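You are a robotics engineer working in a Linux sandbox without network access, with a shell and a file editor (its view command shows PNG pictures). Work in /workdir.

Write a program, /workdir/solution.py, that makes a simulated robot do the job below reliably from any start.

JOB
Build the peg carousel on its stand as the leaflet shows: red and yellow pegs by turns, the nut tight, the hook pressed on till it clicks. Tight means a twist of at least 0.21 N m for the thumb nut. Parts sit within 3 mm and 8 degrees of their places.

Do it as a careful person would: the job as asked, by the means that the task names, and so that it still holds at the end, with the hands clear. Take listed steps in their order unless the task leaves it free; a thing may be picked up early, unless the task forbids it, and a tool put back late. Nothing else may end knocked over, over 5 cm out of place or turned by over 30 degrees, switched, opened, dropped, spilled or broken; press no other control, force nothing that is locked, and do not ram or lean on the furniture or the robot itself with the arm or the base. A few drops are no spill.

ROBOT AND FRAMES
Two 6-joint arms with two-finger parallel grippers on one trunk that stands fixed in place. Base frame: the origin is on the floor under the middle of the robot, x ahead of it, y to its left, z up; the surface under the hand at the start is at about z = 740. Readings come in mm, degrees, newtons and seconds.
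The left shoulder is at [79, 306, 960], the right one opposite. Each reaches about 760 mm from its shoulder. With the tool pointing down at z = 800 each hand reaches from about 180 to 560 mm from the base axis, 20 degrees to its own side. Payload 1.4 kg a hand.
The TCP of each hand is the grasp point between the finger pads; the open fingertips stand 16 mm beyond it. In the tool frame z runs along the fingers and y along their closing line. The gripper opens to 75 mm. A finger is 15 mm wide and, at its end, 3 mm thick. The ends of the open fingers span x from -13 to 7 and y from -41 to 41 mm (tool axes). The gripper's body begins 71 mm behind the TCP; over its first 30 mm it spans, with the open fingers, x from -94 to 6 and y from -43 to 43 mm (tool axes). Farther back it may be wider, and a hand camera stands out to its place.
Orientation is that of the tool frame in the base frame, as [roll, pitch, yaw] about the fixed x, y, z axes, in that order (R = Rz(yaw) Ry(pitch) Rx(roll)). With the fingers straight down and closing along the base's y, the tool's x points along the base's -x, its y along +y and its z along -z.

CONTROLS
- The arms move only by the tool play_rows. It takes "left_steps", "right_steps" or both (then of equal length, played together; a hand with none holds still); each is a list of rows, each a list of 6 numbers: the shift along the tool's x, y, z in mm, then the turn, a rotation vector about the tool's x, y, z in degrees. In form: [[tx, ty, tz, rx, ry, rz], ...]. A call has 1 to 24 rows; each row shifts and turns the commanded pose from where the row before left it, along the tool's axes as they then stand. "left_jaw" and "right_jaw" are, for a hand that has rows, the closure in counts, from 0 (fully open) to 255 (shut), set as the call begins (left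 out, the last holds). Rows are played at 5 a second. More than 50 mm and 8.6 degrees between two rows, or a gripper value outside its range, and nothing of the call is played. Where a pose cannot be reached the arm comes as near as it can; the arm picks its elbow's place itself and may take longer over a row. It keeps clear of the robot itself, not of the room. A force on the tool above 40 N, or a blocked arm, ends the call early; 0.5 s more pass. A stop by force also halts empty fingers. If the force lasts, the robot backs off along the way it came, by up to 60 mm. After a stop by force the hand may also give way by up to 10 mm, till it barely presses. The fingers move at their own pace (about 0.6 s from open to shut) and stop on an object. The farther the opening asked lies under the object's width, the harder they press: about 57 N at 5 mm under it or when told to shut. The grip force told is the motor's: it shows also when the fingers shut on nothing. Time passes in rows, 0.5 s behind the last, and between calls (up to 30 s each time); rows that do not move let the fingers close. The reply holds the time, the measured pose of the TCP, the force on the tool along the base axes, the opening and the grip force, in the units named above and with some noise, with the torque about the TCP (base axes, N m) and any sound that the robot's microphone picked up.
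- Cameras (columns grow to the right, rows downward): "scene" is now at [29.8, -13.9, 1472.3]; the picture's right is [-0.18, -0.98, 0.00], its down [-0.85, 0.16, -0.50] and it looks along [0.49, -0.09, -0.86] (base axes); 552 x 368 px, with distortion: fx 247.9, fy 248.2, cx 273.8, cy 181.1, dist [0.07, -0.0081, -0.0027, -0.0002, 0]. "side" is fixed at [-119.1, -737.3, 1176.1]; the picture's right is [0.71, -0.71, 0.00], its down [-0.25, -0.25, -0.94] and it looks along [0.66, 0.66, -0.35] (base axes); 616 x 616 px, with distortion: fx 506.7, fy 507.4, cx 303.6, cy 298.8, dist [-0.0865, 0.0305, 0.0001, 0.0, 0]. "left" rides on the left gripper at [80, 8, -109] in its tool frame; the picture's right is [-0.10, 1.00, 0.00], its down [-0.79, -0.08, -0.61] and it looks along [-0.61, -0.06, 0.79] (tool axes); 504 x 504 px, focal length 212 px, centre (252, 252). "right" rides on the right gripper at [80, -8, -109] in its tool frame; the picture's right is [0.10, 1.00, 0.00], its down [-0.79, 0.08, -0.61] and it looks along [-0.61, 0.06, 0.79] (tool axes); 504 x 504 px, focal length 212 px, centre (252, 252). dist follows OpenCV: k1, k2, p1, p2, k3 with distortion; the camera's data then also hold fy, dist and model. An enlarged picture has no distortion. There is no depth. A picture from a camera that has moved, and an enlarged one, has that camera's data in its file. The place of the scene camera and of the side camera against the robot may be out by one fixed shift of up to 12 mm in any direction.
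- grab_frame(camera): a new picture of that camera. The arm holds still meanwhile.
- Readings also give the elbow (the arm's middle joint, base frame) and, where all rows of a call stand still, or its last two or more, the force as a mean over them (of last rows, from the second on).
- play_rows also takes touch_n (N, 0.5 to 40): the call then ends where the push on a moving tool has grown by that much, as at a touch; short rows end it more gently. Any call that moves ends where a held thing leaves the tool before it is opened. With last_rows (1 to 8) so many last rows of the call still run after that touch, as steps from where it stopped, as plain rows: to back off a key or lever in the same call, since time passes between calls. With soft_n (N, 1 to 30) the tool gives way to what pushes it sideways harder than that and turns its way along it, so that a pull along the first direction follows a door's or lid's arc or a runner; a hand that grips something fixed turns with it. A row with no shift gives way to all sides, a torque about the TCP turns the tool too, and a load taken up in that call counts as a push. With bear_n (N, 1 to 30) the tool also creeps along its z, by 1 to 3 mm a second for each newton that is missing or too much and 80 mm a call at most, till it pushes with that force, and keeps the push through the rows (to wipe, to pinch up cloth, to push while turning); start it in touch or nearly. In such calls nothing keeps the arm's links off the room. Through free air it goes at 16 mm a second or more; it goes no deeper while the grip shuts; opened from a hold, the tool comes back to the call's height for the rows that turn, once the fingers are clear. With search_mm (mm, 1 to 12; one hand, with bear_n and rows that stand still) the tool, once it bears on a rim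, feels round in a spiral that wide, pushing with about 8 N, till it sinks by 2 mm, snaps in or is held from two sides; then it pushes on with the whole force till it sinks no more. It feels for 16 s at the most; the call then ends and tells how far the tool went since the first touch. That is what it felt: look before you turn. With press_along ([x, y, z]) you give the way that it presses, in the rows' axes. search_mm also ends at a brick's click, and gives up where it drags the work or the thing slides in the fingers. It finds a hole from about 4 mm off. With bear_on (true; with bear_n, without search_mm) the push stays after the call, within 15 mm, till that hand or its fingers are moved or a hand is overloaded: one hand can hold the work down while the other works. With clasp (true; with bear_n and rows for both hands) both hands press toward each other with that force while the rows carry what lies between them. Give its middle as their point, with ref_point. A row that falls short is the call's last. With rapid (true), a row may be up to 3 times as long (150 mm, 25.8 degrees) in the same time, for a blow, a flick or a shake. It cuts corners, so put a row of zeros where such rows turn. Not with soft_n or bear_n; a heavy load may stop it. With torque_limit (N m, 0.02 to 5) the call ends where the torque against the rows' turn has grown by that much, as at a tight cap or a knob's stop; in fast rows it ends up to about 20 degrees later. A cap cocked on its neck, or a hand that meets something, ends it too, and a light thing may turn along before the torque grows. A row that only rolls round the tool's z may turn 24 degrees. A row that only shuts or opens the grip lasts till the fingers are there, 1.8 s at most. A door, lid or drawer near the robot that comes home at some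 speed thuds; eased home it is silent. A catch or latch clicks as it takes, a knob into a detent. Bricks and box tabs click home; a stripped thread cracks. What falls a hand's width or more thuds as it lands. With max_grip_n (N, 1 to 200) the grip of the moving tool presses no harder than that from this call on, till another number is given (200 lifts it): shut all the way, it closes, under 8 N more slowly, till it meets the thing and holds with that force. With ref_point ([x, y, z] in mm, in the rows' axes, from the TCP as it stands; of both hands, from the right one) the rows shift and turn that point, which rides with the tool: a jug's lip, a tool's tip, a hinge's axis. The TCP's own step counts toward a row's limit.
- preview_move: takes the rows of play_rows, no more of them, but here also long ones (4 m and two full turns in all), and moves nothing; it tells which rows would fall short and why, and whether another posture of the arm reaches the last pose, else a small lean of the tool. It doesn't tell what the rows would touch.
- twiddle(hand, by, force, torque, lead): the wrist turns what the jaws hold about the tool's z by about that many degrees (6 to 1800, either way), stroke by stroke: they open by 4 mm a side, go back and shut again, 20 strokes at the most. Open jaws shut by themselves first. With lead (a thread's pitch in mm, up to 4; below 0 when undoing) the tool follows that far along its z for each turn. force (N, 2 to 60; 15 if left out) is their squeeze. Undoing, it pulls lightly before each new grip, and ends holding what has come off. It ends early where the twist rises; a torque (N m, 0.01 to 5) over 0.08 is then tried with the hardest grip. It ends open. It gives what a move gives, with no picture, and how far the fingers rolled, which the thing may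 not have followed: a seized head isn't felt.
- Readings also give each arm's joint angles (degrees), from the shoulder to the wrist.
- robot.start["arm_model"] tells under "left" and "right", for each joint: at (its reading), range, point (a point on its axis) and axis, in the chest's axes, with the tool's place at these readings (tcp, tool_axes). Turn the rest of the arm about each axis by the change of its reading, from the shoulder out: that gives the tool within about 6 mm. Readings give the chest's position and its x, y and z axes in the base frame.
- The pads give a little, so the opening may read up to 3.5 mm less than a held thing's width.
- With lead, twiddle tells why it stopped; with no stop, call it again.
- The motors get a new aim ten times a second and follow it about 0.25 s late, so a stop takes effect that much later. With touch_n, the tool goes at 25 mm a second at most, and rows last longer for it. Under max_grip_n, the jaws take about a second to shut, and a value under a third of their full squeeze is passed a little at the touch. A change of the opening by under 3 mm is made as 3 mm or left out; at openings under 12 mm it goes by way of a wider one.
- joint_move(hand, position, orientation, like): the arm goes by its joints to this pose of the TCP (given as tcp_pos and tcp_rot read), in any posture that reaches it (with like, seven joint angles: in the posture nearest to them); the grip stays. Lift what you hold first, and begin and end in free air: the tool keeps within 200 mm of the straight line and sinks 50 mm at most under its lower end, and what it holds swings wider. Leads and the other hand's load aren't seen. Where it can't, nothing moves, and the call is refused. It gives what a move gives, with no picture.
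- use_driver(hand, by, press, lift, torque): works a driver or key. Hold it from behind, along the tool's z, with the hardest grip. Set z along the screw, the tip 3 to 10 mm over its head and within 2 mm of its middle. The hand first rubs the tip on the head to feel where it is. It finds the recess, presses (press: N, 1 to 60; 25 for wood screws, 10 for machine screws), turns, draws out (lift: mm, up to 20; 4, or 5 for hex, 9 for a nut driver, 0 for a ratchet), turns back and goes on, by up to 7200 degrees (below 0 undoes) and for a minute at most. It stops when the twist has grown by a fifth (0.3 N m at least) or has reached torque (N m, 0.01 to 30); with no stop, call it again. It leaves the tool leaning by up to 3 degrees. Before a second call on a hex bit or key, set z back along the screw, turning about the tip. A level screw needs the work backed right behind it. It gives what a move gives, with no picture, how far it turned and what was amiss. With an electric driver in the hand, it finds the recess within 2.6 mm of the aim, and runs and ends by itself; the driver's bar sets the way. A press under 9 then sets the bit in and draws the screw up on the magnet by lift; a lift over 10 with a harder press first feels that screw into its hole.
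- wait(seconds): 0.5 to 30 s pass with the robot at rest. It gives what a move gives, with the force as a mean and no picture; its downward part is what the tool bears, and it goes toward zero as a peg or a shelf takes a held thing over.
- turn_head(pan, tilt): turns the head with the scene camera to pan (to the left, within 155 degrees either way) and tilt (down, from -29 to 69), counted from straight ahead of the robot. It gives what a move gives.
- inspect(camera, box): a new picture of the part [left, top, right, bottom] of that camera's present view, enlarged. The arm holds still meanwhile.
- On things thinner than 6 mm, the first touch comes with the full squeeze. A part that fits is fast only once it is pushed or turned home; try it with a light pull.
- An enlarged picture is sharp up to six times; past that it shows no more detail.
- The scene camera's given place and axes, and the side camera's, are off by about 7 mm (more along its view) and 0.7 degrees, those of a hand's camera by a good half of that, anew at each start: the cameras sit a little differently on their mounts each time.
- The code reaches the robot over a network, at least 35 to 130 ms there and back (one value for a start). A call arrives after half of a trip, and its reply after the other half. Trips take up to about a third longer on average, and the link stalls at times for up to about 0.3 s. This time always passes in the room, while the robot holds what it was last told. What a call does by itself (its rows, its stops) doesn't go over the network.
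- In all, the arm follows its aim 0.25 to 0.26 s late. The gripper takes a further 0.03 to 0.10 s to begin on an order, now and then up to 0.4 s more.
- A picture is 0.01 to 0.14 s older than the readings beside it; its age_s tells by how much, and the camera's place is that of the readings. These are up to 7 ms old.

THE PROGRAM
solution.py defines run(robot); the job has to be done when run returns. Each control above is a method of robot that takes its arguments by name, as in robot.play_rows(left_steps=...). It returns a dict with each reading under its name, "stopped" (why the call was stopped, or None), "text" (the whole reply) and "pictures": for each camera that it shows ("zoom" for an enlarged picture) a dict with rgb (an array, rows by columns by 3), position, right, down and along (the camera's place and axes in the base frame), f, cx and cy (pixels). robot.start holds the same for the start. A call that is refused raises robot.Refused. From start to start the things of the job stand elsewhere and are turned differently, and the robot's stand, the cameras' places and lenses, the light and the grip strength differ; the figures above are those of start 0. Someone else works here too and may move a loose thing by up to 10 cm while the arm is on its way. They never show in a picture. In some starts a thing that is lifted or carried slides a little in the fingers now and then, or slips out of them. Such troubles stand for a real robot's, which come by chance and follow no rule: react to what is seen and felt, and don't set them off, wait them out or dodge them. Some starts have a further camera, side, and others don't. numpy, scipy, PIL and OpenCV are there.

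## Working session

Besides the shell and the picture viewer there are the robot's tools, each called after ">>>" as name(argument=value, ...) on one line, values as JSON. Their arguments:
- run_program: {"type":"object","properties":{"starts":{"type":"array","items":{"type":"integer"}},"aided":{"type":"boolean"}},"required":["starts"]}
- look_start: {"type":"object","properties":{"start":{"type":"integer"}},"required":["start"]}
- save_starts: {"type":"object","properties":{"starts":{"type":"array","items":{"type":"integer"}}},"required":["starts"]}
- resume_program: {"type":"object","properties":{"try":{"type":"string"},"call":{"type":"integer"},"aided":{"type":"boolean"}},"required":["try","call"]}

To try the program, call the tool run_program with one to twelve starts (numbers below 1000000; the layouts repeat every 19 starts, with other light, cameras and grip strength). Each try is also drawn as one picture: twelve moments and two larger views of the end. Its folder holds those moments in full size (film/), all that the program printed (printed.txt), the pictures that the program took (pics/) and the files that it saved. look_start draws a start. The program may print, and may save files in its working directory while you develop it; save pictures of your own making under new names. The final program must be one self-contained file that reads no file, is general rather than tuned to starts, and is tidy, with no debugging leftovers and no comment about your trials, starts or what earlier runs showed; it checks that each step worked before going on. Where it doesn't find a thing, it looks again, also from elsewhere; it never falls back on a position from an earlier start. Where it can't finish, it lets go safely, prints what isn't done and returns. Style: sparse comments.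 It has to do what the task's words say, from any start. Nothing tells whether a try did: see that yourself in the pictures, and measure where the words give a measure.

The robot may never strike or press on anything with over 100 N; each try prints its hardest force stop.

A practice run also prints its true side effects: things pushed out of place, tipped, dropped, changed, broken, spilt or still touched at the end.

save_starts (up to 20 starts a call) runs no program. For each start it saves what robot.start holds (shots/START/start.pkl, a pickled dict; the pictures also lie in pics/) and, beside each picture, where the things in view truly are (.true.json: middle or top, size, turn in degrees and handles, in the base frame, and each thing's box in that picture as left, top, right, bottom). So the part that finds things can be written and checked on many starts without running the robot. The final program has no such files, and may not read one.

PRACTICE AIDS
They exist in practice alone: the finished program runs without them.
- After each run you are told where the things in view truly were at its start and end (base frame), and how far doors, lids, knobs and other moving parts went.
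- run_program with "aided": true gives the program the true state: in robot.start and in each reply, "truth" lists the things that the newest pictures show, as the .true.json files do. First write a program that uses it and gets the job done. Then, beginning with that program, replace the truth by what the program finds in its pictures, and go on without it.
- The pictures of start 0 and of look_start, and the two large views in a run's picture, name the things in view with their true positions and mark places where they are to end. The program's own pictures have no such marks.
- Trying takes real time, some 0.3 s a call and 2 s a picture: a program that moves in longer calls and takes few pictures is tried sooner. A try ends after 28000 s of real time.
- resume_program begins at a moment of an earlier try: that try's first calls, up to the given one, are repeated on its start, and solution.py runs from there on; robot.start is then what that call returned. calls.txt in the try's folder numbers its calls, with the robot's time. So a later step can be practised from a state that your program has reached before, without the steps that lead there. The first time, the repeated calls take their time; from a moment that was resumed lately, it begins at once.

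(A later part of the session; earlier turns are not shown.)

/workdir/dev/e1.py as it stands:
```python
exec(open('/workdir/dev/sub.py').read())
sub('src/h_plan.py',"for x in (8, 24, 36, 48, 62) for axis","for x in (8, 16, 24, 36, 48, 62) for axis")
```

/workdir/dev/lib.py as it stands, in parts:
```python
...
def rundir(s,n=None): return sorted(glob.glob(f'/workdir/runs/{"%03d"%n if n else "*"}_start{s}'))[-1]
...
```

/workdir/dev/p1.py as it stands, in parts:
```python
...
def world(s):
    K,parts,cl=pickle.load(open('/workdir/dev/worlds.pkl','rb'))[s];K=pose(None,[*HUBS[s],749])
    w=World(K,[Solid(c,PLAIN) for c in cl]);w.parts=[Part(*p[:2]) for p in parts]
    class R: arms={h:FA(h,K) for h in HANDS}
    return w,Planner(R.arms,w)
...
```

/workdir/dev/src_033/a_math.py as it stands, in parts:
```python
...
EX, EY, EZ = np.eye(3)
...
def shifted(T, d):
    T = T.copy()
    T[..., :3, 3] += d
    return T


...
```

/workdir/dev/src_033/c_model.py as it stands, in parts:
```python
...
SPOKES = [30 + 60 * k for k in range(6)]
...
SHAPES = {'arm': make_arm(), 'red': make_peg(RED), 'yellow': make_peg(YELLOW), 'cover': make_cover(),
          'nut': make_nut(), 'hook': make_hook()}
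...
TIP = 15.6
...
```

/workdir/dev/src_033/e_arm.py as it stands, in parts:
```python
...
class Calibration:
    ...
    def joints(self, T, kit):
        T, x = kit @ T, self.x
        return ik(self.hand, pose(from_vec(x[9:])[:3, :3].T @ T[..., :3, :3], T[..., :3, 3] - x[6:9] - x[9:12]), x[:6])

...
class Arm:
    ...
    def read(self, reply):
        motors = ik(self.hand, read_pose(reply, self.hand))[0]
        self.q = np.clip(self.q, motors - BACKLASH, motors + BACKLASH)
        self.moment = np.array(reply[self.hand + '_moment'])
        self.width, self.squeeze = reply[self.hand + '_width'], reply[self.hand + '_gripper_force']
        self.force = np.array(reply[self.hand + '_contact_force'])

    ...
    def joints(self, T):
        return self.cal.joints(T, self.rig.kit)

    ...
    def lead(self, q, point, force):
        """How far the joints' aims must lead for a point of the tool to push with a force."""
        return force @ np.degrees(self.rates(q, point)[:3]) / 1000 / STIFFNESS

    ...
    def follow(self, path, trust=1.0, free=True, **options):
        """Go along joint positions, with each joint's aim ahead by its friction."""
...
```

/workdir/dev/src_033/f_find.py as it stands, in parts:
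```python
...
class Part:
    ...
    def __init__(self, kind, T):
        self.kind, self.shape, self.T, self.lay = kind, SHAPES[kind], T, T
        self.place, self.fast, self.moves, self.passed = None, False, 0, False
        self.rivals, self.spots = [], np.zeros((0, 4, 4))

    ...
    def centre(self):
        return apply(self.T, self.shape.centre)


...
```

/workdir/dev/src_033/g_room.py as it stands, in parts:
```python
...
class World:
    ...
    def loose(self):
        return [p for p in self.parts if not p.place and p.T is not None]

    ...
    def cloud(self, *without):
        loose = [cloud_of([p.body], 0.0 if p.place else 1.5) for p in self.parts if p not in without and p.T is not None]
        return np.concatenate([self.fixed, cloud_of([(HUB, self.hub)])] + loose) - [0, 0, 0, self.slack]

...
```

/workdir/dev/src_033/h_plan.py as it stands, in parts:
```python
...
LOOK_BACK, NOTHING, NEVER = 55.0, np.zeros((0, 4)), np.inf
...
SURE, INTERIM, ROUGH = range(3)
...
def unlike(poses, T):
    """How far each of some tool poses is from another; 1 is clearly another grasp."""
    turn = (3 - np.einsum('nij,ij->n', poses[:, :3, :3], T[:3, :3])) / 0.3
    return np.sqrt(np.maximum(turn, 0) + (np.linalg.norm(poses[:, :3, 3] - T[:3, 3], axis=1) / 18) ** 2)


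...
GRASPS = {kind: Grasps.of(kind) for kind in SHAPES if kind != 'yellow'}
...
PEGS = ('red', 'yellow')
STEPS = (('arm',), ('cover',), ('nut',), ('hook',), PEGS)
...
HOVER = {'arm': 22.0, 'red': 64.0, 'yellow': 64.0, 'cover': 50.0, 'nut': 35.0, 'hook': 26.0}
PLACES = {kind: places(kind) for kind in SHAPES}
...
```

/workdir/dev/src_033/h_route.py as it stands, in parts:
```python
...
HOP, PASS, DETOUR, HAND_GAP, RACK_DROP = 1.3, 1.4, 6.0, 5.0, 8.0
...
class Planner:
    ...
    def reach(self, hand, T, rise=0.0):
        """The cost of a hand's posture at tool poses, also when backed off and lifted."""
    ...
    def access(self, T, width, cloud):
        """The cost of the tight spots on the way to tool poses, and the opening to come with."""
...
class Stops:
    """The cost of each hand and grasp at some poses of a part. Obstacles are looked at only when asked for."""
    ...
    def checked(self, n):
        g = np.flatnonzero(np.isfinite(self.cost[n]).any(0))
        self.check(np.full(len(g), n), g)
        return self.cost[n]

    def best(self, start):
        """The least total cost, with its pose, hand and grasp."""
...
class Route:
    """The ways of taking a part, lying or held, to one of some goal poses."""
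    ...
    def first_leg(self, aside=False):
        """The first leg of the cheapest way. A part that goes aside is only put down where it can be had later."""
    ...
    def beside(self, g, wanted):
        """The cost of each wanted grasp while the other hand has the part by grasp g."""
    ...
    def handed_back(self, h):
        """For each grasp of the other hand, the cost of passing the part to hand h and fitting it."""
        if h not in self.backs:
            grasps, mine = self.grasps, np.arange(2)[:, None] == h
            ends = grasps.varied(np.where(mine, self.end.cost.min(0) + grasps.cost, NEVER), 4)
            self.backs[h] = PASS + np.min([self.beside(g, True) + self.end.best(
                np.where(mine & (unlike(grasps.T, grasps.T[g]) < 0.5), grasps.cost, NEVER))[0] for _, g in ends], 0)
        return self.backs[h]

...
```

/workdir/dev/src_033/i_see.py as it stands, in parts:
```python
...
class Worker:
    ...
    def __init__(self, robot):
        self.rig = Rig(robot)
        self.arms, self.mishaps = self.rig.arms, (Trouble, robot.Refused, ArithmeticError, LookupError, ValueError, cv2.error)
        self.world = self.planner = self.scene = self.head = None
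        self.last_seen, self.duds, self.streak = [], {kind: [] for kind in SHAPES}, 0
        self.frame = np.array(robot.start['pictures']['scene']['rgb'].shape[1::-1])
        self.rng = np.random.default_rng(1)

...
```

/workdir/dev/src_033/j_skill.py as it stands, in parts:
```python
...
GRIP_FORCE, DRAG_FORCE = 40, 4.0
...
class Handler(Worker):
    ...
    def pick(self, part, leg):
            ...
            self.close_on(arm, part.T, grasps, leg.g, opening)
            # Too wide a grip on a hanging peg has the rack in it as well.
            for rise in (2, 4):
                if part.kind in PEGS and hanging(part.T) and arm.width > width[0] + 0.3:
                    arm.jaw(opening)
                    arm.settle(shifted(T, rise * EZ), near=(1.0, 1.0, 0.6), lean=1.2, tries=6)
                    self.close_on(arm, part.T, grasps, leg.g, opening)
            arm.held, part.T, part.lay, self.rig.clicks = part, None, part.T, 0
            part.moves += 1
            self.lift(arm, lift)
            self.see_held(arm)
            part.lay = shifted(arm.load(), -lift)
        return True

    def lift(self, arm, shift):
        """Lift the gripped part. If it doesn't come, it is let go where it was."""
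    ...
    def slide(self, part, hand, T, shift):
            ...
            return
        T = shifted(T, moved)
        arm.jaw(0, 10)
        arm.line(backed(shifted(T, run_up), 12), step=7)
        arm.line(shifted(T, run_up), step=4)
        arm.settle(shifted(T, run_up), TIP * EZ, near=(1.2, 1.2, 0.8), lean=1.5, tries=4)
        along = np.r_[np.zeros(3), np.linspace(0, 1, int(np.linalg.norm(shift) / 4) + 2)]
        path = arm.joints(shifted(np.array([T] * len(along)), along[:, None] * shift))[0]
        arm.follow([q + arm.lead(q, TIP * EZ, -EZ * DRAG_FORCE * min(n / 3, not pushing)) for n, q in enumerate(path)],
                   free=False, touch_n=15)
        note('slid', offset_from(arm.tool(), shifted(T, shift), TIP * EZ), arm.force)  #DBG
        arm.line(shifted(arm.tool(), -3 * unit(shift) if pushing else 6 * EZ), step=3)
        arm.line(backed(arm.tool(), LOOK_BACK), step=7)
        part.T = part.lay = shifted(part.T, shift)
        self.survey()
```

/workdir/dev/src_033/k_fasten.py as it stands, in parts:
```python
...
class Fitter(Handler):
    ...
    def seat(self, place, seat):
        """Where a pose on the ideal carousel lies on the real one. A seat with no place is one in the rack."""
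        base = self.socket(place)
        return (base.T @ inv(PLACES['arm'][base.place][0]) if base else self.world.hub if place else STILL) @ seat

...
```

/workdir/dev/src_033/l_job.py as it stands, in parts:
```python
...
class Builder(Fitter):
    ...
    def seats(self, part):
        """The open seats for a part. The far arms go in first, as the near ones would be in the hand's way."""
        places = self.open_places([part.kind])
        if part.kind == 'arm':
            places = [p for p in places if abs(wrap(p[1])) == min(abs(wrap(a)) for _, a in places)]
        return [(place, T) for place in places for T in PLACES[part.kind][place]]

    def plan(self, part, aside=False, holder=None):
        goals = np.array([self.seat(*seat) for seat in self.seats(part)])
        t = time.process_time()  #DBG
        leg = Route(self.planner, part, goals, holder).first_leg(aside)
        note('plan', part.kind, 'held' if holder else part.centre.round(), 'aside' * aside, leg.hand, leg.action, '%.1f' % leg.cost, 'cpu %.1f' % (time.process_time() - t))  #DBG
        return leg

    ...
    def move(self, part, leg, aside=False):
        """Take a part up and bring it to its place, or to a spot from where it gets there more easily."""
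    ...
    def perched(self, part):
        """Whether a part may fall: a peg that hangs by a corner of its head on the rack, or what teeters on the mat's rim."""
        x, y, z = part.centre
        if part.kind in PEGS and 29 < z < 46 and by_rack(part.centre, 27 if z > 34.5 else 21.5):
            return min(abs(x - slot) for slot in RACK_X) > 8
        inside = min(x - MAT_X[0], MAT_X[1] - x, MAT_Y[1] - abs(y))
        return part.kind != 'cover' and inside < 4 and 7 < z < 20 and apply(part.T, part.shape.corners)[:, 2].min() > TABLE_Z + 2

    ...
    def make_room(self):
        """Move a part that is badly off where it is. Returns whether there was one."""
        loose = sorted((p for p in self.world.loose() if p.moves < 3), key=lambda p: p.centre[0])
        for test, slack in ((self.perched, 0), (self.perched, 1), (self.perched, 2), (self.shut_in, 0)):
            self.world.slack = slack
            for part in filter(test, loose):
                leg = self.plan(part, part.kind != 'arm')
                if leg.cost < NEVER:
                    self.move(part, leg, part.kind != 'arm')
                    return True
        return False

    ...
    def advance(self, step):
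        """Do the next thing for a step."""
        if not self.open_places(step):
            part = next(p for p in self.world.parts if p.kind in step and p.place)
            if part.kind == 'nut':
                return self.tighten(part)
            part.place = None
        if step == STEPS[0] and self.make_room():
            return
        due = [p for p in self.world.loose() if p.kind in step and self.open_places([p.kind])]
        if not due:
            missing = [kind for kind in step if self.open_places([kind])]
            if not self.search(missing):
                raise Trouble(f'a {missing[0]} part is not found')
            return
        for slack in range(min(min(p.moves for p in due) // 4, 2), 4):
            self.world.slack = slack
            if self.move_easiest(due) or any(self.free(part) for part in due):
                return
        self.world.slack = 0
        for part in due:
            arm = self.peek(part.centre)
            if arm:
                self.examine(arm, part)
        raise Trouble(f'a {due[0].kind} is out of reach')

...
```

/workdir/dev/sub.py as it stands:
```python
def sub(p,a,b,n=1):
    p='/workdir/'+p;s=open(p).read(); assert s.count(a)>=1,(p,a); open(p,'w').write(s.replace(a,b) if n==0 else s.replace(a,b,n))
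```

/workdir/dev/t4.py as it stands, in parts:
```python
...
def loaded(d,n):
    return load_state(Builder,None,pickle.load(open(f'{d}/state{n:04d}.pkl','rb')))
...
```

View /workdir/pics/m.png

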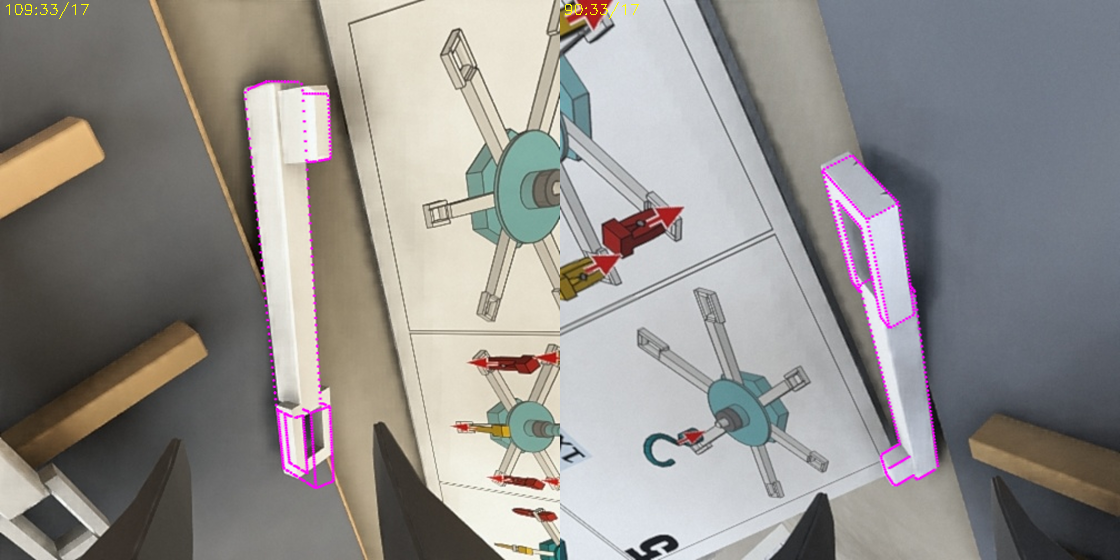

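```bash
cd /workdir; export OMP_NUM_THREADS=1; python - <<'EOF'
exec(open('/workdir/dev/sub.py').read())
sub('src/h_route.py',"""            self.backs[h] = PASS + np.min([self.beside(g, True) + self.end.best(
                np.where(mine & (unlike(grasps.T, grasps.T[g]) < 0.5), grasps.cost, NEVER))[0] for _, g in ends], 0)
""","""            self.backs[h] = np.full(len(grasps), NEVER)
            for _, g in ends:
                fitting = self.end.best(np.where(mine & (unlike(grasps.T, grasps.T[g]) < 0.5), grasps.cost, NEVER))[0]
                self.backs[h] = np.minimum(self.backs[h], PASS + self.beside(g, True) + fitting)
""")
EOF
cat > dev/q21.py <<'EOF'
exec(open('/workdir/dev/t4.py').read().split("if __name__")[0])
for st in sys.argv[3:]:
    w=loaded(rundir(sys.argv[1],int(sys.argv[2])),int(st))
    print('kit',w.rig.kit[:3,3])
    for p in w.world.loose():
        print(st,p.kind,p.centre.round(1),p.T[2,:3])
        goals = np.array([w.seat(*seat) for seat in w.seats(p)])
        r=Route(w.planner,p,goals);leg=r.first_leg()
        print(leg.hand,leg.action,leg.cost,'finite ends',np.isfinite(r.end.cost).sum((0,2)),'known',r.end.known.sum())
        for n in range(len(r.end.poses)):
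            c=r.end.checked(n);print(n,np.isfinite(c).sum(1),c.min(1))
EOF
python dev/q21.py 76 33 1141 1199
```

```text
kit [ 554.89 -108.51  750.4 ]
1141 red [ -55.4 -270.2   37.7] [-0.02 -0.02  1.  ]
right pass 6.783445940624352 finite ends [17 14] known 89
0 [0 0] [inf inf]
1 [1 0] [2.32  inf]
2 [4 0] [1.36  inf]
3 [0 0] [inf inf]
4 [1 0] [2.32  inf]
5 [4 0] [1.36  inf]
kit [ 554.89 -108.51  750.4 ]
1199 red [-87.1 168.8  13.7] [ 0.01  0.99 -0.1 ]
left stop 5.814803327621099 finite ends [11  0] known 114
0 [0 0] [inf inf]
1 [1 0] [2.29  inf]
2 [4 0] [1.33  inf]
3 [0 0] [inf inf]
4 [1 0] [2.29  inf]
5 [4 0] [1.33  inf]
```

```bash
cd /workdir; export OMP_NUM_THREADS=1; cat > dev/q22.py <<'EOF'
exec(open('/workdir/dev/t4.py').read().split("if __name__")[0])
for s in (76,90,78,93,81,86):
    d=rundir(s,33);st=int(sorted(glob.glob(d+'/state*'))[-1][-8:-4])
    w=loaded(d,st);print(s,'kit',w.rig.kit[:3,3])
    pegs=[p for p in w.world.parts if p.kind in PEGS]
    G=GRASPS['red']
    for a in SPOKES:
        kind='red' if a in (30,150,270) else 'yellow';place=(kind,a);out=[]
        for without in (pegs,[p for p in pegs if p.place==place or not p.place]):
            goals=np.array([w.seat(place,T) for T in PLACES[kind][place]])
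            dr=np.tile([0,5,11,18.],2)[:,None]
            e=Stops(w.planner,G,shifted(np.repeat(goals,4,0),dr*EZ),HOVER[kind]-dr,w.world.cloud(*without),G.grade==SURE)
            out.append(' '.join('%d/%d:%.1f'%(*np.isfinite(c).sum(1),c.min()) for c in (e.checked(n) for n in range(4))))
        print('  ',a,' || '.join(out))
EOF
python dev/q22.py
```

```text
76 kit [ 554.89 -108.51  750.4 ]
   30 0/0:inf 1/0:2.1 4/0:0.9 4/0:0.9 || 0/0:inf 1/0:2.1 4/0:0.9 4/0:0.9
   90 1/0:2.4 23/6:1.0 47/21:0.3 50/24:0.3 || 1/0:2.4 23/6:1.0 47/21:0.3 50/24:0.3
   150 5/22:0.9 23/77:0.2 32/119:0.1 32/124:0.1 || 5/22:0.9 23/77:0.2 32/119:0.1 32/124:0.1
   210 0/17:0.5 7/69:0.1 20/116:0.1 24/121:0.1 || 0/17:0.5 7/69:0.1 20/113:0.1 24/119:0.1
   270 0/0:inf 0/15:0.5 0/30:0.1 0/36:0.1 || 0/0:inf 0/15:0.5 0/30:0.1 0/36:0.1
   330 0/0:inf 0/4:1.6 0/14:0.5 0/16:0.5 || 0/0:inf 0/4:1.6 0/14:0.5 0/16:0.5
90 kit [567.58 -49.73 744.13]
   30 0/0:inf 3/0:1.7 12/0:0.6 12/0:0.6 || 0/0:inf 3/0:1.7 12/0:0.6 12/0:0.6
   90 3/0:2.0 31/4:0.9 61/15:0.2 67/16:0.2 || 3/0:2.0 31/4:0.9 61/15:0.2 67/16:0.2
   150 9/15:0.7 39/65:0.1 57/103:0.1 42/106:0.1 || 9/15:0.7 39/65:0.1 57/103:0.1 42/106:0.1
   210 0/15:0.6 8/67:0.1 23/109:0.1 28/106:0.1 || 0/15:0.6 8/67:0.1 23/108:0.1 28/106:0.1
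   270 0/5:1.9 1/26:0.5 4/41:0.2 4/39:0.2 || 0/5:1.9 1/26:0.5 4/41:0.2 4/39:0.2
   330 0/0:inf 0/3:1.6 0/11:0.5 0/12:0.5 || 0/0:inf 0/3:1.6 0/11:0.5 0/12:0.5
78 kit [570.14  -3.95 746.75]
   30 0/0:inf 3/0:1.6 12/0:0.5 12/0:0.5 || 0/0:inf 3/0:1.6 12/0:0.5 12/0:0.5
   90 5/0:1.8 32/3:0.7 54/12:0.2 56/12:0.2 || 5/0:1.8 32/3:0.7 54/12:0.2 56/12:0.2
   150 15/0:0.6 66/10:0.1 109/28:0.1 109/32:0.1 || 15/0:0.6 66/10:0.1 109/28:0.1 109/32:0.1
   210 11/15:0.6 53/65:0.1 81/105:0.1 87/106:0.1 || 11/15:0.6 53/65:0.1 81/105:0.1 87/106:0.1
   270 0/10:1.4 4/47:0.6 12/73:0.2 13/81:0.2 || 0/10:1.4 4/47:0.6 12/73:0.2 13/81:0.2
   330 0/0:inf 0/4:1.6 0/14:0.5 0/16:0.5 || 0/0:inf 0/4:1.6 0/14:0.5 0/16:0.5
93 kit [418.01 248.69 750.01]
   30 9/0:0.6 40/0:0.2 78/0:0.2 82/0:0.2 || 9/0:0.6 39/0:0.2 75/0:0.2 79/0:0.2
   90 25/0:0.3 62/0:0.1 83/0:0.0 86/0:0.0 || 25/0:0.3 62/0:0.1 83/0:0.0 86/0:0.0
   150 12/0:0.5 54/5:0.1 97/16:0.1 101/17:0.1 || 12/0:0.5 54/5:0.1 94/16:0.1 100/17:0.1
   210 19/0:0.3 50/7:0.1 75/16:0.0 80/23:0.0 || 19/0:0.3 50/7:0.1 75/16:0.0 80/23:0.0
   270 16/4:0.3 43/28:0.1 62/51:0.1 68/56:0.1 || 16/4:0.3 43/28:0.1 62/51:0.1 68/56:0.1
   330 6/0:1.7 40/4:0.4 79/14:0.3 84/16:0.3 || 6/0:1.7 40/4:0.4 75/14:0.3 82/16:0.3
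81 kit [459.76 184.67 750.08]
   30 0/0:inf 18/0:0.8 46/0:0.3 52/0:0.3 || 0/0:inf 17/0:0.8 43/0:0.3 49/0:0.3
   90 25/0:0.4 63/0:0.2 87/0:0.1 90/0:0.1 || 25/0:0.4 63/0:0.2 87/0:0.1 90/0:0.1
   150 17/0:0.3 63/5:0.0 112/18:0.0 117/20:0.0 || 17/0:0.3 63/5:0.0 112/18:0.0 117/20:0.0
   210 22/4:0.5 62/24:0.1 87/47:0.1 93/53:0.0 || 22/4:0.5 62/24:0.1 87/47:0.1 93/53:0.0
   270 8/4:0.8 30/29:0.3 51/51:0.1 56/56:0.1 || 8/4:0.8 30/29:0.3 51/51:0.1 56/56:0.1
   330 0/0:inf 0/4:1.5 0/14:0.4 0/16:0.4 || 0/0:inf 0/4:1.5 0/14:0.4 0/16:0.4
86 kit [511.58 -35.55 761.49]
   30 0/0:inf 5/0:1.3 18/0:0.4 20/0:0.4 || 0/0:inf 5/0:1.3 18/0:0.4 20/0:0.4
   90 19/0:1.1 69/5:0.4 110/18:0.1 116/20:0.1 || 19/0:1.1 69/5:0.4 110/18:0.1 116/20:0.1
   150 17/24:0.6 72/78:0.1 121/114:0.1 124/114:0.1 || 17/24:0.6 72/78:0.1 118/114:0.1 122/114:0.1
   210 0/17:0.5 10/70:0.1 26/122:0.1 32/128:0.1 || 0/17:0.5 10/70:0.1 26/122:0.1 32/128:0.1
   270 0/21:0.8 3/70:0.4 11/103:0.1 12/108:0.1 || 0/21:0.8 3/70:0.4 11/103:0.1 12/108:0.1
   330 0/0:inf 0/5:1.2 0/17:0.3 0/21:0.3 || 0/0:inf 0/5:1.2 0/17:0.3 0/21:0.3
```

```bash
cd /workdir; export OMP_NUM_THREADS=1; cat > dev/q23.py <<'EOF'
exec(open('/workdir/dev/t4.py').read().split("if __name__")[0])
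for s,run in ((76,33),(38,31),(90,33)):
    d=rundir(s,run);st=int(sorted(glob.glob(d+'/state*'))[-1][-8:-4])
    w=loaded(d,st);print(s,'kit',w.rig.kit[:3,3])
    pegs=[p for p in w.world.parts if p.kind in PEGS]
    G=GRASPS['red'];place=('red',30)
    goal=shifted(w.seat(place,PLACES['red'][place][0]),11*EZ);cloud=w.world.cloud(*pegs)
    T=goal@G.T;k=np.flatnonzero((T[:,2,2]<-0.15)&(G.grade==SURE));T=T[k]
    q,m=w.arms['left'].joints(T);r=w.planner.reach('left',T,53);a=w.planner.access(T,G.width[k],cloud)[0]
    for i in np.argsort(-m)[:400]:
        if m[i]>-3 and np.isfinite(a[i]): print('   z',T[i,:3,2],'w',G.width[k[i]],'cost %.1f margin %.1f reach %.1f access %.1f'%(G.cost[k[i]],m[i],r[i],a[i]),q[i].round())
EOF
python dev/q23.py | cut -c1-150 | head -60; grep -n "def ik" -A32 src/a_math.py; grep -n "^LOW\|^HIGH\|LOW," src/a_math.py
```

```text
76 kit [ 554.89 -108.51  750.4 ]
   z [ 0.46 -0.85 -0.26] w 17.0 cost 0.0 margin 20.5 reach 0.9 access 0.0 [-20.  76.  47.  -9.  38.  15.]
   z [ 0.46 -0.85 -0.26] w 17.0 cost 0.0 margin 19.2 reach 0.9 access 0.1 [-20.  77.  45.  -9.  38.  15.]
   z [ 0.46 -0.85 -0.26] w 17.0 cost 0.0 margin 17.5 reach 1.0 access 0.4 [-21.  78.  43.  -8.  38.  15.]
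   z [ 0.46 -0.85 -0.26] w 17.0 cost 0.0 margin 15.3 reach 1.1 access 0.8 [-21.  79.  41.  -7.  38.  14.]
   z [ 0.44 -0.81 -0.38] w 17.0 cost 0.0 margin 6.5 reach inf access 0.0 [-21.  79.  33.  10.  36.  20.]
   z [ 0.44 -0.81 -0.38] w 17.0 cost 0.0 margin 4.4 reach inf access 0.1 [-21.  80.  30.  11.  36.  20.]
   z [ 0.44 -0.81 -0.38] w 17.0 cost 0.0 margin 1.5 reach inf access 0.4 [-21.  82.  27.  12.  36.  20.]
38 kit [ 550.   -105.27  755.36]
   z [ 0.5  -0.83 -0.26] w 17.0 cost 0.0 margin 23.2 reach 0.8 access 0.0 [-21.  74.  49. -10.  36.  14.]
   z [ 0.5  -0.83 -0.26] w 17.0 cost 0.0 margin 21.9 reach 0.8 access 0.1 [-21.  75.  48.  -9.  36.  14.]
   z [ 0.5  -0.83 -0.26] w 17.0 cost 0.0 margin 20.3 reach 0.9 access 0.4 [-21.  76.  46.  -9.  36.  14.]
   z [ 0.5  -0.83 -0.26] w 17.0 cost 0.0 margin 18.2 reach 1.0 access 0.8 [-21.  77.  44.  -8.  36.  14.]
   z [ 0.48 -0.79 -0.39] w 17.0 cost 0.0 margin 9.9 reach 1.6 access 0.0 [-21.  77.  36.   9.  33.  19.]
   z [ 0.48 -0.79 -0.39] w 17.0 cost 0.0 margin 8.1 reach inf access 0.1 [-21.  78.  34.  10.  33.  19.]
   z [ 0.48 -0.79 -0.39] w 17.0 cost 0.0 margin 5.6 reach inf access 0.4 [-22.  80.  32.  11.  33.  19.]
   z [ 0.48 -0.79 -0.39] w 17.0 cost 0.0 margin 2.2 reach inf access 1.1 [-22.  82.  28.  12.  33.  19.]
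90 kit [567.58 -49.73 744.13]
   z [ 0.47 -0.84 -0.26] w 17.0 cost 0.0 margin 39.7 reach 0.6 access 0.0 [-15.  66.  66. -20.  44.  13.]
   z [ 0.47 -0.84 -0.26] w 17.0 cost 0.0 margin 38.9 reach 0.6 access 0.1 [-16.  66.  65. -20.  43.  12.]
   z [ 0.47 -0.84 -0.26] w 17.0 cost 0.0 margin 37.9 reach 0.6 access 0.4 [-16.  67.  64. -20.  43.  12.]
   z [ 0.47 -0.84 -0.26] w 17.0 cost 0.0 margin 36.7 reach 0.6 access 0.8 [-16.  68.  63. -20.  43.  12.]
   z [ 0.45 -0.81 -0.38] w 17.0 cost 0.0 margin 31.7 reach 0.6 access 0.0 [-16.  66.  58.  -3.  41.  18.]
   z [ 0.45 -0.81 -0.38] w 17.0 cost 0.0 margin 30.9 reach 0.6 access 0.1 [-17.  67.  57.  -3.  40.  18.]
   z [ 0.45 -0.81 -0.38] w 17.0 cost 0.0 margin 29.9 reach 0.6 access 0.4 [-17.  67.  56.  -3.  40.  18.]
   z [ 0.45 -0.81 -0.38] w 17.0 cost 0.0 margin 28.7 reach 0.6 access 1.1 [-17.  68.  55.  -3.  40.  18.]
   z [ 0.43 -0.76 -0.5 ] w 17.0 cost 0.0 margin 18.4 reach 0.9 access 0.0 [-18.  69.  44.  15.  37.  23.]
   z [ 0.43 -0.76 -0.5 ] w 17.0 cost 0.0 margin 17.5 reach 1.0 access 0.1 [-18.  70.  44.  15.  37.  23.]
   z [ 0.43 -0.76 -0.5 ] w 17.0 cost 0.0 margin 16.4 reach 1.1 access 0.5 [-18.  71.  42.  15.  37.  23.]
   z [ 0.43 -0.76 -0.5 ] w 17.0 cost 0.0 margin 15.0 reach 1.2 access 1.2 [-18.  72.  41.  16.  36.  23.]
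145:def ik(hand, T, zero=0.0):
146-    """Joint readings (elbow up) and the margin in degrees to the nearest limit; below 0 is out of reach."""
147-    R = T[..., :3, :3]
148-    w = T[..., :3, 3] - R @ TOOL_OFFSET - ARM_BASE[hand]
149-    q0 = np.degrees(np.arctan2(w[..., 1], w[..., 0]))
150-    M = rot(EZ, -q0) @ R
151-    q4 = np.degrees(np.arcsin(np.clip(-M[..., 1, 2], -1, 1)))
152-    q5 = np.degrees(np.arctan2(M[..., 1, 0], M[..., 1, 1]))
153-    total = np.arctan2(M[..., 0, 2], M[..., 2, 2])
154-    r = np.hypot(w[..., 0], w[..., 1]) - SHOULDER_OUT - WRIST * np.sin(total)
155-    z = w[..., 2] - WRIST * np.cos(total)
156-    d = np.hypot(r, z)
157-    bend = np.arccos(np.clip((d * d - UPPER_ARM ** 2 - FOREARM ** 2) / (2 * UPPER_ARM * FOREARM), -1, 1))
158-    q1 = np.degrees(np.arctan2(r, z) - np.arctan2(FOREARM * np.sin(bend), UPPER_ARM + FOREARM * np.cos(bend)))
159-    q2 = np.degrees(bend) + FOREARM_BEND
160-    q = np.stack([q0, q1, q2, wrap(np.degrees(total) - q1 - q2), q4, q5], -1) - zero
161-    margin = np.minimum(q - LOW, HIGH - q).min(-1)
162-    return q, np.where(d > UPPER_ARM + FOREARM, margin + UPPER_ARM + FOREARM - d, margin)
163-
164-
165-def read_pose(reply, hand):
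166-    return pose(Rotation.from_euler('xyz', reply[hand + '_tcp_rot'], degrees=True).as_matrix(),
167-                reply[hand + '_tcp_pos'])
168-
169-
170-def read_joints(reply, hand):
171-    a = np.array(reply[hand + '_joint angles'], float)
172-    s = -1 if hand == 'left' else 1
173-    return np.array([s * a[0], a[1], a[3], a[4], s * (a[5] - 90), s * a[6]])
174-
175-
176-def joints_told(hand, q):
177-    s = -1 if hand == 'left' else 1
111:LOW, HIGH = np.array([-120, -60, 26.0, -87, -87, -117]), np.array([120, 115, 160.0, 87, 87, 117])
161:    margin = np.minimum(q - LOW, HIGH - q).min(-1)
```

```bash
cd /workdir; awk '$1>=1900 && $1<=2030' runs/033_start109/out.txt | grep -E " plan|replan|TROUBLE|grip |poor|enter|sits" | cut -c1-170; echo; awk '$1>=335 && $1<=375' runs/033_start78/out.txt | cut -c1-170 | grep -v "^.* survey"; echo; awk '$1>=225 && $1<=240' runs/033_start83/out.txt | cut -c1-170;  echo; awk '$1>=170 && $1<=184' runs/033_start94/out.txt | cut -c1-170
```

```text
1912 3450s grip width 16.2 of 17.0 [ 0.64 -0.65  1.1  -0.23 -0.01  0.12] 
1915 3453s plan yellow held  right fit 1.0 cpu 0.0 
1929 3473s enter ('yellow', 330) left 0.4 q2 52 [0.96 0.29] [-0.35  0.2  -0.14] [ 0.36 -0.06 43.98] [ 0.22 -1.12 44.52  0.07 -0.74  0.41] [0.2 0.4 1.4] 
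1934 3481s sits ('yellow', 330) 0.90 [ 0.7  -0.3  -0.02  0.05 -0.13 -0.42]  [v456] [v457]
1934 3481s plan red [ -55. -320.   38.]  right pass 6.5 cpu 1.1 
1946 3507s grip width 21.8 of 21.0 [-0.15 -0.13 -4.69  0.48  0.46  0.52] 
1954 3516s grip width 20.1 of 21.0 [ 1.18 -0.61  3.16  0.59  0.14  0.5 ] 
1957 3519s plan red held  right pass 6.1 cpu 0.5 
1973 3550s grip width 16.5 of 17.0 [-0.52  0.02 -0.27  0.03  0.3   0.12] 
1978 3564s plan red held  left fit inf cpu 0.4 
1978 3564s TROUBLE no way on with a red  
1978 3564s plan red held aside left take inf cpu 0.2 
2012 3582s plan red [-162.  151.   14.]  right pass 4.2 cpu 1.3 
2026 3609s grip width 16.1 of 17.0 [-0.   -0.58 -0.91  1.32  0.26  0.1 ] 
2029 3612s plan red held  right pass 3.4 cpu 0.4 

337 593s look left sup 0.82 0.82 n 840 tries 0 doubt 4 [ 1.38  0.87  0.04  0.36 -0.27  0.21]  [v107]
338 593s offer 0.43 [-1.5  -0.59  0.51  1.17  1.06  0.35]  [v108]
341 596s offer 0.43 [-0.78 -2.46  1.98 -1.48  0.86 -0.22]  [v109]
344 601s grip width 11.5 of 12.0 [-0.99 -0.76 -1.28 -0.03  0.38  0.06] 
346 604s travel right 37 -1.5 [-95. -10. 105.  80.   0.   0.] 
349 613s held arm ['0.71'] [-2.14  0.04  4.12  0.38  0.92  0.28] 0.71 1.0  [v110]
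349 613s plan arm held  left pass 2.1 cpu 0.5 
349 613s travel left 36 -34.1 [ -9.  22. 134. -26.  71.  67.] 
352 622s look left sup 0.65 0.65 n 805 tries 4 doubt 4 [ 0.02  0.69  0.58 -0.56  0.07 -0.12]  [v111]
353 622s held arm ['0.54', '0.58', '0.70'] [-13.11   0.3    8.53  72.3   -0.99 164.43] 0.70 1.0  [v112]
354 626s TROUBLE a pose is out of reach  
354 626s STATE 354 real 865 
354 626s plan arm held aside left take inf cpu 0.2 
354 626s travel left 43 -16.0 [  10.   25.  135.    6.   45. -105.] 
357 637s look left sup 0.85 0.85 n 709 tries 0 doubt 4 [ 0.86  1.1  -0.5   0.44  0.34 -0.03]  [v113]
358 637s held arm ['0.78'] [-1.11  0.03  0.63  0.2   0.62  0.64] 0.78 1.0  [v114]
361 642s travel left 21 -41.7 [ 95. -10. 105.  80.   0.   0.] 
371 648s scene 0.84 
371 648s board [ 0.08  0.05  0.05  0.02  0.08 -0.1   0.14 -0.07] 
371 648s hub [ 0.69  0.02  0.    0.   -0.    0.03] [  0.91   0.5  136.  ] 
371 648s shows ('arm', 270) 0.7 px [  0.93   0.13 175.  ] 
371 648s shows ('arm', 90) 0.6 px [  0.94   0.13 175.  ] 
371 648s shows ('arm', 330) 0.7 px [  0.87   0.12 154.  ] 
371 648s shows ('arm', 150) 1.3 px [  0.95   0.13 184.  ] 
371 648s shows ('arm', 30) 1.5 px [  0.82   0.11 160.  ] 

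238 413s at 3.6 [-2.43 -0.22 -2.9   0.14  0.1  -0.05] [-4.8 -0.6 -0.4] 
239 415s TROUBLE the fingers do not get round a arm  
239 415s STATE 239 real 557 
239 415s travel left 26 -34.9 [ 95. -10. 105.  80.   0.   0.] 

170 318s in sight 0.50 
170 318s travel right 12 -5.8 [ 73.  59.  62.  33.  29. -43.] 
172 322s look right sup 0.72 0.72 n 272 tries 0 doubt 5 [-0.45 -1.46 -1.97 -0.32  0.4  -0.14]  [v057]
173 322s examine arm mean 0.86 sup 0.86 0 [ 1.57  1.41  0.55  0.68 -1.2  -0.24]  [v058]
173 322s travel right 13 -3.0 [ 52.  58.  60.  31. -25. -30.] 
175 326s look right sup 0.79 0.79 n 226 tries 0 doubt 4 [-1.48 -1.24 -1.43 -0.24  0.41 -0.11]  [v059]
181 333s at 0.6 [ 0.55  0.37  0.09 -0.07  0.09 -0.03] [-3.6 -4.7 -1.1] 
182 333s refit arm [  0.22   0.12 231.  ] [-1.68 -0.08  0.19 -0.59  0.33 -0.16]  [v060]
183 335s TROUBLE the fingers do not get round a arm  
183 335s STATE 183 real 423 
183 335s travel right 44 -32.8 [-95. -10. 105.  80.   0.   0.] 
```

```bash
cd /workdir; cat src/e_arm.py; grep -h "slid" runs/03[0-3]*/out.txt | grep -v slide | wc -l; grep -c " slid " runs/03[0-3]*/out.txt | grep -v ":0"
```

```text
# ---------------------------------------------------------------- one arm: calibration and motion

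DEAD_BAND = np.array([0.38, 0.85, 0.5, 0.45, 0.46, 0.42])
BACKLASH = np.array([0.16, 0.03, 0.03, 0.02, 0.04, 0.02])
STIFFNESS = np.array([1.4, 1.4, 1.4, 0.175, 0.175, 0.175])  # N m to a degree
AIM_SPARE = np.array([1.0, 1.0, 4.0, 0.6, 0.6, 0.6])
LEAST_STEP = np.array([0.02, 0.04, 0.04, 0.05, 0.05, 0.1])
LOCAL_ERROR = np.array([1.0, 1.0, 1.0, 0.3, 0.3, 0.3])


class Calibration:
    """A Kalman filter on the joints' zeros, a shift of the base and an error that is local to a posture."""

    def __init__(self, hand):
        self.hand, self.last = hand, None
        self.x = np.zeros(15)
        self.P = np.diag(np.r_[1.0, 1.2, 1.2, 2.2, 2.0, 2.2, 12, 12, 9, LOCAL_ERROR] ** 2)
        # The readings are best in the middle of the work space, so the shift goes with the zeros.
        middle = np.array([0, 25, 85, 65, 0, 0.0])
        link = np.eye(15)
        link[6:9, :6] = -self.jacobian(middle, np.eye(4))[:3, :6]
        self.P = link @ self.P @ link.T

    def tool(self, q, kit, x=None):
        x = self.x if x is None else x
        T = fk(self.hand, q + x[:6])
        T = pose(from_vec(x[9:])[:3, :3] @ T[..., :3, :3], T[..., :3, 3] + x[6:9] + x[9:12])
        return inv(kit) @ T

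    def joints(self, T, kit):
        T, x = kit @ T, self.x
        return ik(self.hand, pose(from_vec(x[9:])[:3, :3].T @ T[..., :3, :3], T[..., :3, 3] - x[6:9] - x[9:12]), x[:6])

    def jacobian(self, q, kit):
        T = self.tool(q, kit)
        return np.array([offset_from(self.tool(q, kit, self.x + d), T, np.zeros(3)) for d in np.eye(15) * 0.01]).T * 100

    def expect(self, q, kit, drift=0.2):
        """The covariance of the tool's pose at a posture."""
        if self.last is not None:
            keep = np.r_[np.ones(9), np.full(6, np.exp(-np.abs(q - self.last) @ [8, 8, 6, 4, 3, 2] / 250))]
            self.x = self.x * keep
            self.P = self.P * np.outer(keep, keep) + np.diag((1 - keep ** 2) * np.r_[np.zeros(9), LOCAL_ERROR ** 2])
        self.P = self.P + np.diag(np.r_[np.zeros(9), drift * LOCAL_ERROR] ** 2)
        self.last = q
        J = self.jacobian(q, kit)
        return J @ self.P @ J.T

    def learn(self, q, kit, T, info):
        """Take in a tool pose that was fitted with the expected covariance as its prior."""
        J = self.jacobian(q, kit)
        S = J @ self.P @ J.T
        gain = self.P @ J.T @ np.linalg.inv(S)
        for _ in range(2):
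            self.x = self.x + gain @ offset_from(T, self.tool(q, kit), np.zeros(3))
        self.P = self.P - gain @ (S - np.linalg.inv(info)) @ gain.T


class Arm:
    """Poses are true ones in the kit frame; q and aim are as the robot reads and commands them."""

    def __init__(self, rig, hand):
        self.rig, self.hand, self.cal, self.q = rig, hand, Calibration(hand), np.zeros(6)
        self.read(rig.reply)
        self.aim = read_pose(rig.reply, hand)
        picture = rig.reply['pictures'][hand]
        self.mount = inv(self.aim) @ camera_pose(picture)
        self.lens = picture['f'], np.array([picture['cx'], picture['cy']]), len(picture['rgb'])
        self.lag = np.array([-DEAD_BAND, DEAD_BAND])
        self.held, self.grip, self.grade, self.gains = None, None, None, np.ones(3)

    def read(self, reply):
        motors = ik(self.hand, read_pose(reply, self.hand))[0]
        self.q = np.clip(self.q, motors - BACKLASH, motors + BACKLASH)
        self.moment = np.array(reply[self.hand + '_moment'])
        self.width, self.squeeze = reply[self.hand + '_width'], reply[self.hand + '_gripper_force']
        self.force = np.array(reply[self.hand + '_contact_force'])

    def tool(self, q=None):
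        return self.cal.tool(self.q if q is None else q, self.rig.kit)

    def joints(self, T):
        return self.cal.joints(T, self.rig.kit)

    def load(self):
        """The pose of the held part."""
        return self.tool() @ inv(self.grip)

    def play(self, aims, **options):
        """Play joint aims as rows. Only a touch that was asked for may end them early."""
        rows = []
        for T in fk(self.hand, np.clip(aims, LOW - AIM_SPARE, HIGH + AIM_SPARE)):
            v = to_vec(inv(self.aim) @ T)
            count = int(max(np.linalg.norm(v[:3]) / 48, np.linalg.norm(v[3:]) / 8.3)) + 1
            for X in blend(self.aim, T, np.arange(1, count + 1) / count):
                v = to_vec(inv(self.aim) @ X)
                rows.append([round(float(a), 1) for a in v[:3]] + [round(float(a), 2) for a in v[3:]])
                self.aim = self.aim @ from_vec(rows[-1])
        for first in range(0, len(rows), 24):
            reply = self.rig.call('play_rows', **{self.hand + '_steps': rows[first:first + 24]}, **options)
            if reply['stopped'] or 'out of reach' in reply['text']:
                self.rig.relax()
                if 'touch_n' in options:
                    return
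                raise Trouble(f"the {self.hand} hand stopped short: {reply['stopped'] or 'out of reach'}")

    def rates(self, q, point):
        """How a point of the tool shifts and turns for a degree of each joint."""
        return np.array([offset_from(self.tool(q + d), self.tool(q), point) for d in np.eye(6) * 0.01]).T * 100

    def lead(self, q, point, force):
        """How far the joints' aims must lead for a point of the tool to push with a force."""
        return force @ np.degrees(self.rates(q, point)[:3]) / 1000 / STIFFNESS

    def outward(self, T):
        """The level way from the shoulder to a pose."""
        return unit((T[:3, 3] - apply(inv(self.rig.kit), ARM_BASE[self.hand])) * [1, 1, 0])

    def follow(self, path, trust=1.0, free=True, **options):
        """Go along joint positions, with each joint's aim ahead by its friction."""
        start, ahead = self.q, ik(self.hand, self.aim)[0] - self.q
        at, aims = start.copy(), []
        way = np.zeros(6)
        moving = np.abs(np.array(path) - start).max(0) > LEAST_STEP
        for q in path:
            step = moving & (np.abs(q - at) > LEAST_STEP)
            way, at = np.where(step, np.sign(q - at), way), np.where(step, q, at)
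            lag = np.where(way > 0, self.lag[1], self.lag[0])
            taut = ahead / lag > 0.6
            aims.append(np.where(way == 0, start + 0.6 * ahead,
                                 q + np.where(taut & (np.abs(q - start) < 0.5), ahead, trust * lag)))
        self.play(aims, **options)
        seen = ik(self.hand, self.aim)[0] - self.q
        if free and (np.abs(seen) > DEAD_BAND + 2.5).any():
            self.rig.relax()
        elif free:
            for side, sign in enumerate((-1, 1)):
                moved = (way == sign) & ((self.q - start) * sign > 0.15)
                new = sign * np.clip(sign * seen, 0.4 * DEAD_BAND, 1.6 * DEAD_BAND)
                self.lag[side] += np.where(moved, 0.3 * (new - self.lag[side]), 0)

    def line(self, T, step=6.0, **options):
        """Go straight to a pose."""
        now = self.tool()
        far, turn = gap(now, T)
        count = int(max(far / step, turn / step * 2)) + 1
        self.follow(self.joints(blend(now, T, np.arange(1, count + 1) / count))[0], **options)

    def settle(self, T, point=(0, 0, 0), near=(0.5, 0.5, 0.7), lean=0.8, tries=10):
        """Bring a point of the tool to where it is at pose T. Returns the error left, in tolerances (outward, across, up)."""
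        out = self.outward(T)
        scale = block_diag(np.array([out, np.cross(EZ, out), EZ]) / np.c_[list(near)], np.eye(3) / lean)
        for n in range(tries + 1):
            error = scale @ offset_from(T, self.tool(), point)
            if np.abs(error).max() < 1 or n == tries:
                return np.abs(error).max()
            if n == 6 and np.abs(error).max() > 3:
                self.rig.relax()
            J = scale @ self.rates(self.q, point)
            turn = np.linalg.solve(J.T @ J + np.eye(6) * 0.5, J.T @ error)
            self.follow([self.q + turn * min(1, 3 / np.abs(turn).max())], trust=0.8)

    def jaw(self, opening, force=200):
        """Set the fingers. As they let go the aim goes slack, so that friction keeps the arm where it is."""
        counts = int(np.clip(round(255 * (1 - opening / 75)), 0, 255))
        aim = self.q + self.lag.mean(0) if opening and self.squeeze > 2 else ik(self.hand, self.aim)[0]
        self.play([aim], max_grip_n=force, **{self.hand + '_jaw': counts})
        for _ in range(3):
            if abs(self.width - opening) > 3 and self.squeeze < min(0.5 * force, 4):
                self.rig.call('wait', seconds=0.5)


class Rig:
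    """The robot, with its latest readings."""

    def __init__(self, robot):
        self.robot, self.reply, self.kit, self.clicks = robot, robot.start, np.eye(4), 0
        self.arms = {hand: Arm(self, hand) for hand in HANDS}

    def call(self, name, **arguments):
        self.reply = getattr(self.robot, name)(**arguments)
        self.clicks += any(line.startswith('heard') and ('snap' in line or 'click' in line)
                           for line in self.reply['text'].splitlines())
        if 'left_tcp_pos' in self.reply:
            for arm in self.arms.values():
                arm.read(self.reply)
        return self.reply

    def relax(self):
        """Command the arms to where they are, so that their aims are known again."""
        note('relax')  #DBG
        for hand, arm in self.arms.items():
            arm.aim = fk(hand, np.clip(arm.q, LOW, HIGH))
            with contextlib.suppress(self.robot.Refused):
                self.call('joint_move', hand=hand, position=arm.aim[:3, 3].tolist(), like=joints_told(hand, arm.q),
                          orientation=Rotation.from_matrix(arm.aim[:3, :3]).as_euler('xyz', degrees=True).tolist())

    def picture(self, camera, box=None):
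        if box is None:
            return self.call('grab_frame', camera=camera)['pictures'][camera]
        return self.call('inspect', camera=camera, box=[int(v) for v in box])['pictures']['zoom']
77
runs/030_start24/out.txt:1
runs/030_start26/out.txt:1
runs/030_start30/out.txt:5
runs/030_start34/out.txt:2
runs/030_start35/out.txt:1
runs/030_start37/out.txt:11
runs/031_start55/out.txt:1
runs/032_start59/out.txt:1
runs/032_start68/out.txt:3
runs/032_start69/out.txt:3
runs/032_start72/out.txt:2
runs/032_start74/out.txt:4
runs/033_start109/out.txt:20
runs/033_start87/out.txt:4
runs/033_start90/out.txt:17
runs/033_start93/out.txt:1
```

```bash
cd /workdir; export OMP_NUM_THREADS=1; python - <<'EOF'
exec(open('/workdir/dev/sub.py').read())
sub('src/l_job.py',"""        for test, slack in ((self.perched, 0), (self.perched, 1), (self.perched, 2), (self.shut_in, 0)):
            self.world.slack = slack
            for part in filter(test, loose):
                leg = self.plan(part, part.kind != 'arm')
                if leg.cost < NEVER:
                    self.move(part, leg, part.kind != 'arm')
""","""        for part in loose:
            part.shaky |= self.perched(part)
        shaky = [p for p in loose if p.shaky]
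        for parts, slack in ((shaky, 0), (shaky, 1), (shaky, 2), (filter(self.shut_in, loose), 0)):
            self.world.slack = slack
            for part in parts:
                leg = self.plan(part, part.kind != 'arm')
                if leg.cost < NEVER:
                    self.rescues += 1
                    self.move(part, leg, part.kind != 'arm')
""")
sub('src/l_job.py',"if step == STEPS[0] and self.make_room():","if step == STEPS[0] and self.rescues < 14 and self.make_room():")
sub('src/i_see.py',"self.last_seen, self.duds, self.streak = [], {kind: [] for kind in SHAPES}, 0","self.last_seen, self.duds, self.streak, self.rescues = [], {kind: [] for kind in SHAPES}, 0, 0")
sub('src/f_find.py',"self.place, self.fast, self.moves, self.passed = None, False, 0, False","self.place, self.moves, self.fast, self.passed, self.shaky = None, 0, False, False, False")
sub('src/j_skill.py',"""            part.moves += 1
            self.lift(arm, lift)""","""            part.moves, part.shaky = part.moves + 1, False
            self.lift(arm, lift)""")
sub('src/j_skill.py',"""        arm.follow([q + arm.lead(q, TIP * EZ, -EZ * DRAG_FORCE * min(n / 3, not pushing)) for n, q in enumerate(path)],
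                   free=False, touch_n=15)
""","""        aims = [q + arm.lead(q, TIP * EZ, -EZ * DRAG_FORCE * min(n / 3, not pushing)) for n, q in enumerate(path)]
        arm.follow(aims, free=False, touch_n=15)
        # The joints' friction can pass for a touch, so a stroke that ends early gets a second go.
        reached = np.abs(path - arm.q).sum(1).argmin()
        if reached < len(path) - 3:
            arm.follow(aims[reached:], free=False, touch_n=15)
""")
EOF
cat dev/p4.py; cat src/a_math.py | head -30
```

```text
# offline: whole-job plans
exec(open('/workdir/dev/p1.py').read().split("if __name__")[0])
class Ar:
    def __init__(s,h): s.hand=h;s.held=None
class Sim(Builder):
    def __init__(s,n): s.world,s.planner=world(n);s.arms={h:Ar(h) for h in HANDS};s.log=[]
    def pick(s,part,leg):
        a=s.arms[leg.hand];G=GRASPS[part.kind];a.grip,a.width,a.grade=G.T[leg.g],G.width[leg.g]-1.5,G.grade[leg.g]
        s.log.append(f' |{part.kind[:3]}{leg.hand[0].upper()}{leg.cost:.1f}'+'?'*int(a.grade==ROUGH))
        if a.grade==ROUGH: a.grip,a.grade=squared(a.grip)[int(abs(a.grip[2,1])>.707)];a.width=11
        part.lay=part.T@G.T[leg.g]@inv(a.grip);a.held=part;part.T=None;part.passed=False;part.moves+=1;return True
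    def hand_over(s,a,leg):
        b=s.arms[OTHER[a.hand]];G=GRASPS[a.held.kind];g=leg.detail;b.grip,b.width,b.grade=G.T[g],G.width[g]-1.5,G.grade[g];b.held,a.held=a.held,None;s.log.append('P');b.held.passed=True;return b
    def put_down(s,a,T):
        p=a.held;a.held=None;p.passed=False;s.log.append('S' if steady(p.kind,T) else 's')
        if not steady(p.kind,T):
            r=max((X for X,_ in RESTS[p.kind]),key=lambda X:X[2,:3]@T[2,:3]);R=swing(T[:3,:3]@r[2,:3],EZ)@T[:3,:3];X=resting(p.kind,R);T=shifted(X,(apply(T,p.shape.centre)-apply(X,p.shape.centre))*[1,1,0])
        p.T=p.lay=T;return True
    def fit(s,a,place,seat,drop): p=a.held;p.T=p.lay=s.seat(place,seat);p.place=place;p.passed=False;p.fast=p.kind=='hook';a.held=None;s.log.append('F%d'%(place[1]//30) if place else 'H');return True
    def tighten(s,p):
        p.fast=True
    def survey(s): pass
    def slide(s,p,h,T,d): p.T=p.lay=shifted(p.T,d);p.moves+=1;s.log.append(f' |DRAG{p.kind}')
if __name__=='__main__':
  for n in map(int,sys.argv[1:] or range(19)):
    s=Sim(n);t=time.time()
    try:
        for _ in range(34):
            if not s.step(): break
            s.advance(s.step())
    except Trouble as e: s.log.append(' TROUBLE %s'%e)
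    print(n,'%.0fs'%(time.time()-t),''.join(s.log),flush=True)
import contextlib
import copy
import itertools
import time  #DBG

import cv2
import numpy as np
from scipy.linalg import block_diag
from scipy.ndimage import minimum_filter
from scipy.optimize import least_squares
from scipy.spatial import ConvexHull
from scipy.spatial.transform import Rotation

HANDS = ('left', 'right')
OTHER = {'left': 'right', 'right': 'left'}
EX, EY, EZ = np.eye(3)


class Trouble(Exception):
    """A step didn't work out."""


# ---------------------------------------------------------------- rigid motions

def rot(axis, deg):
    """Rotation matrix (or a stack of them) about a unit axis."""
    a = np.radians(deg)[..., None, None]
    S = np.cross(np.eye(3), axis)
    return np.eye(3) + np.sin(a) * S + (1 - np.cos(a)) * (S @ S)
```

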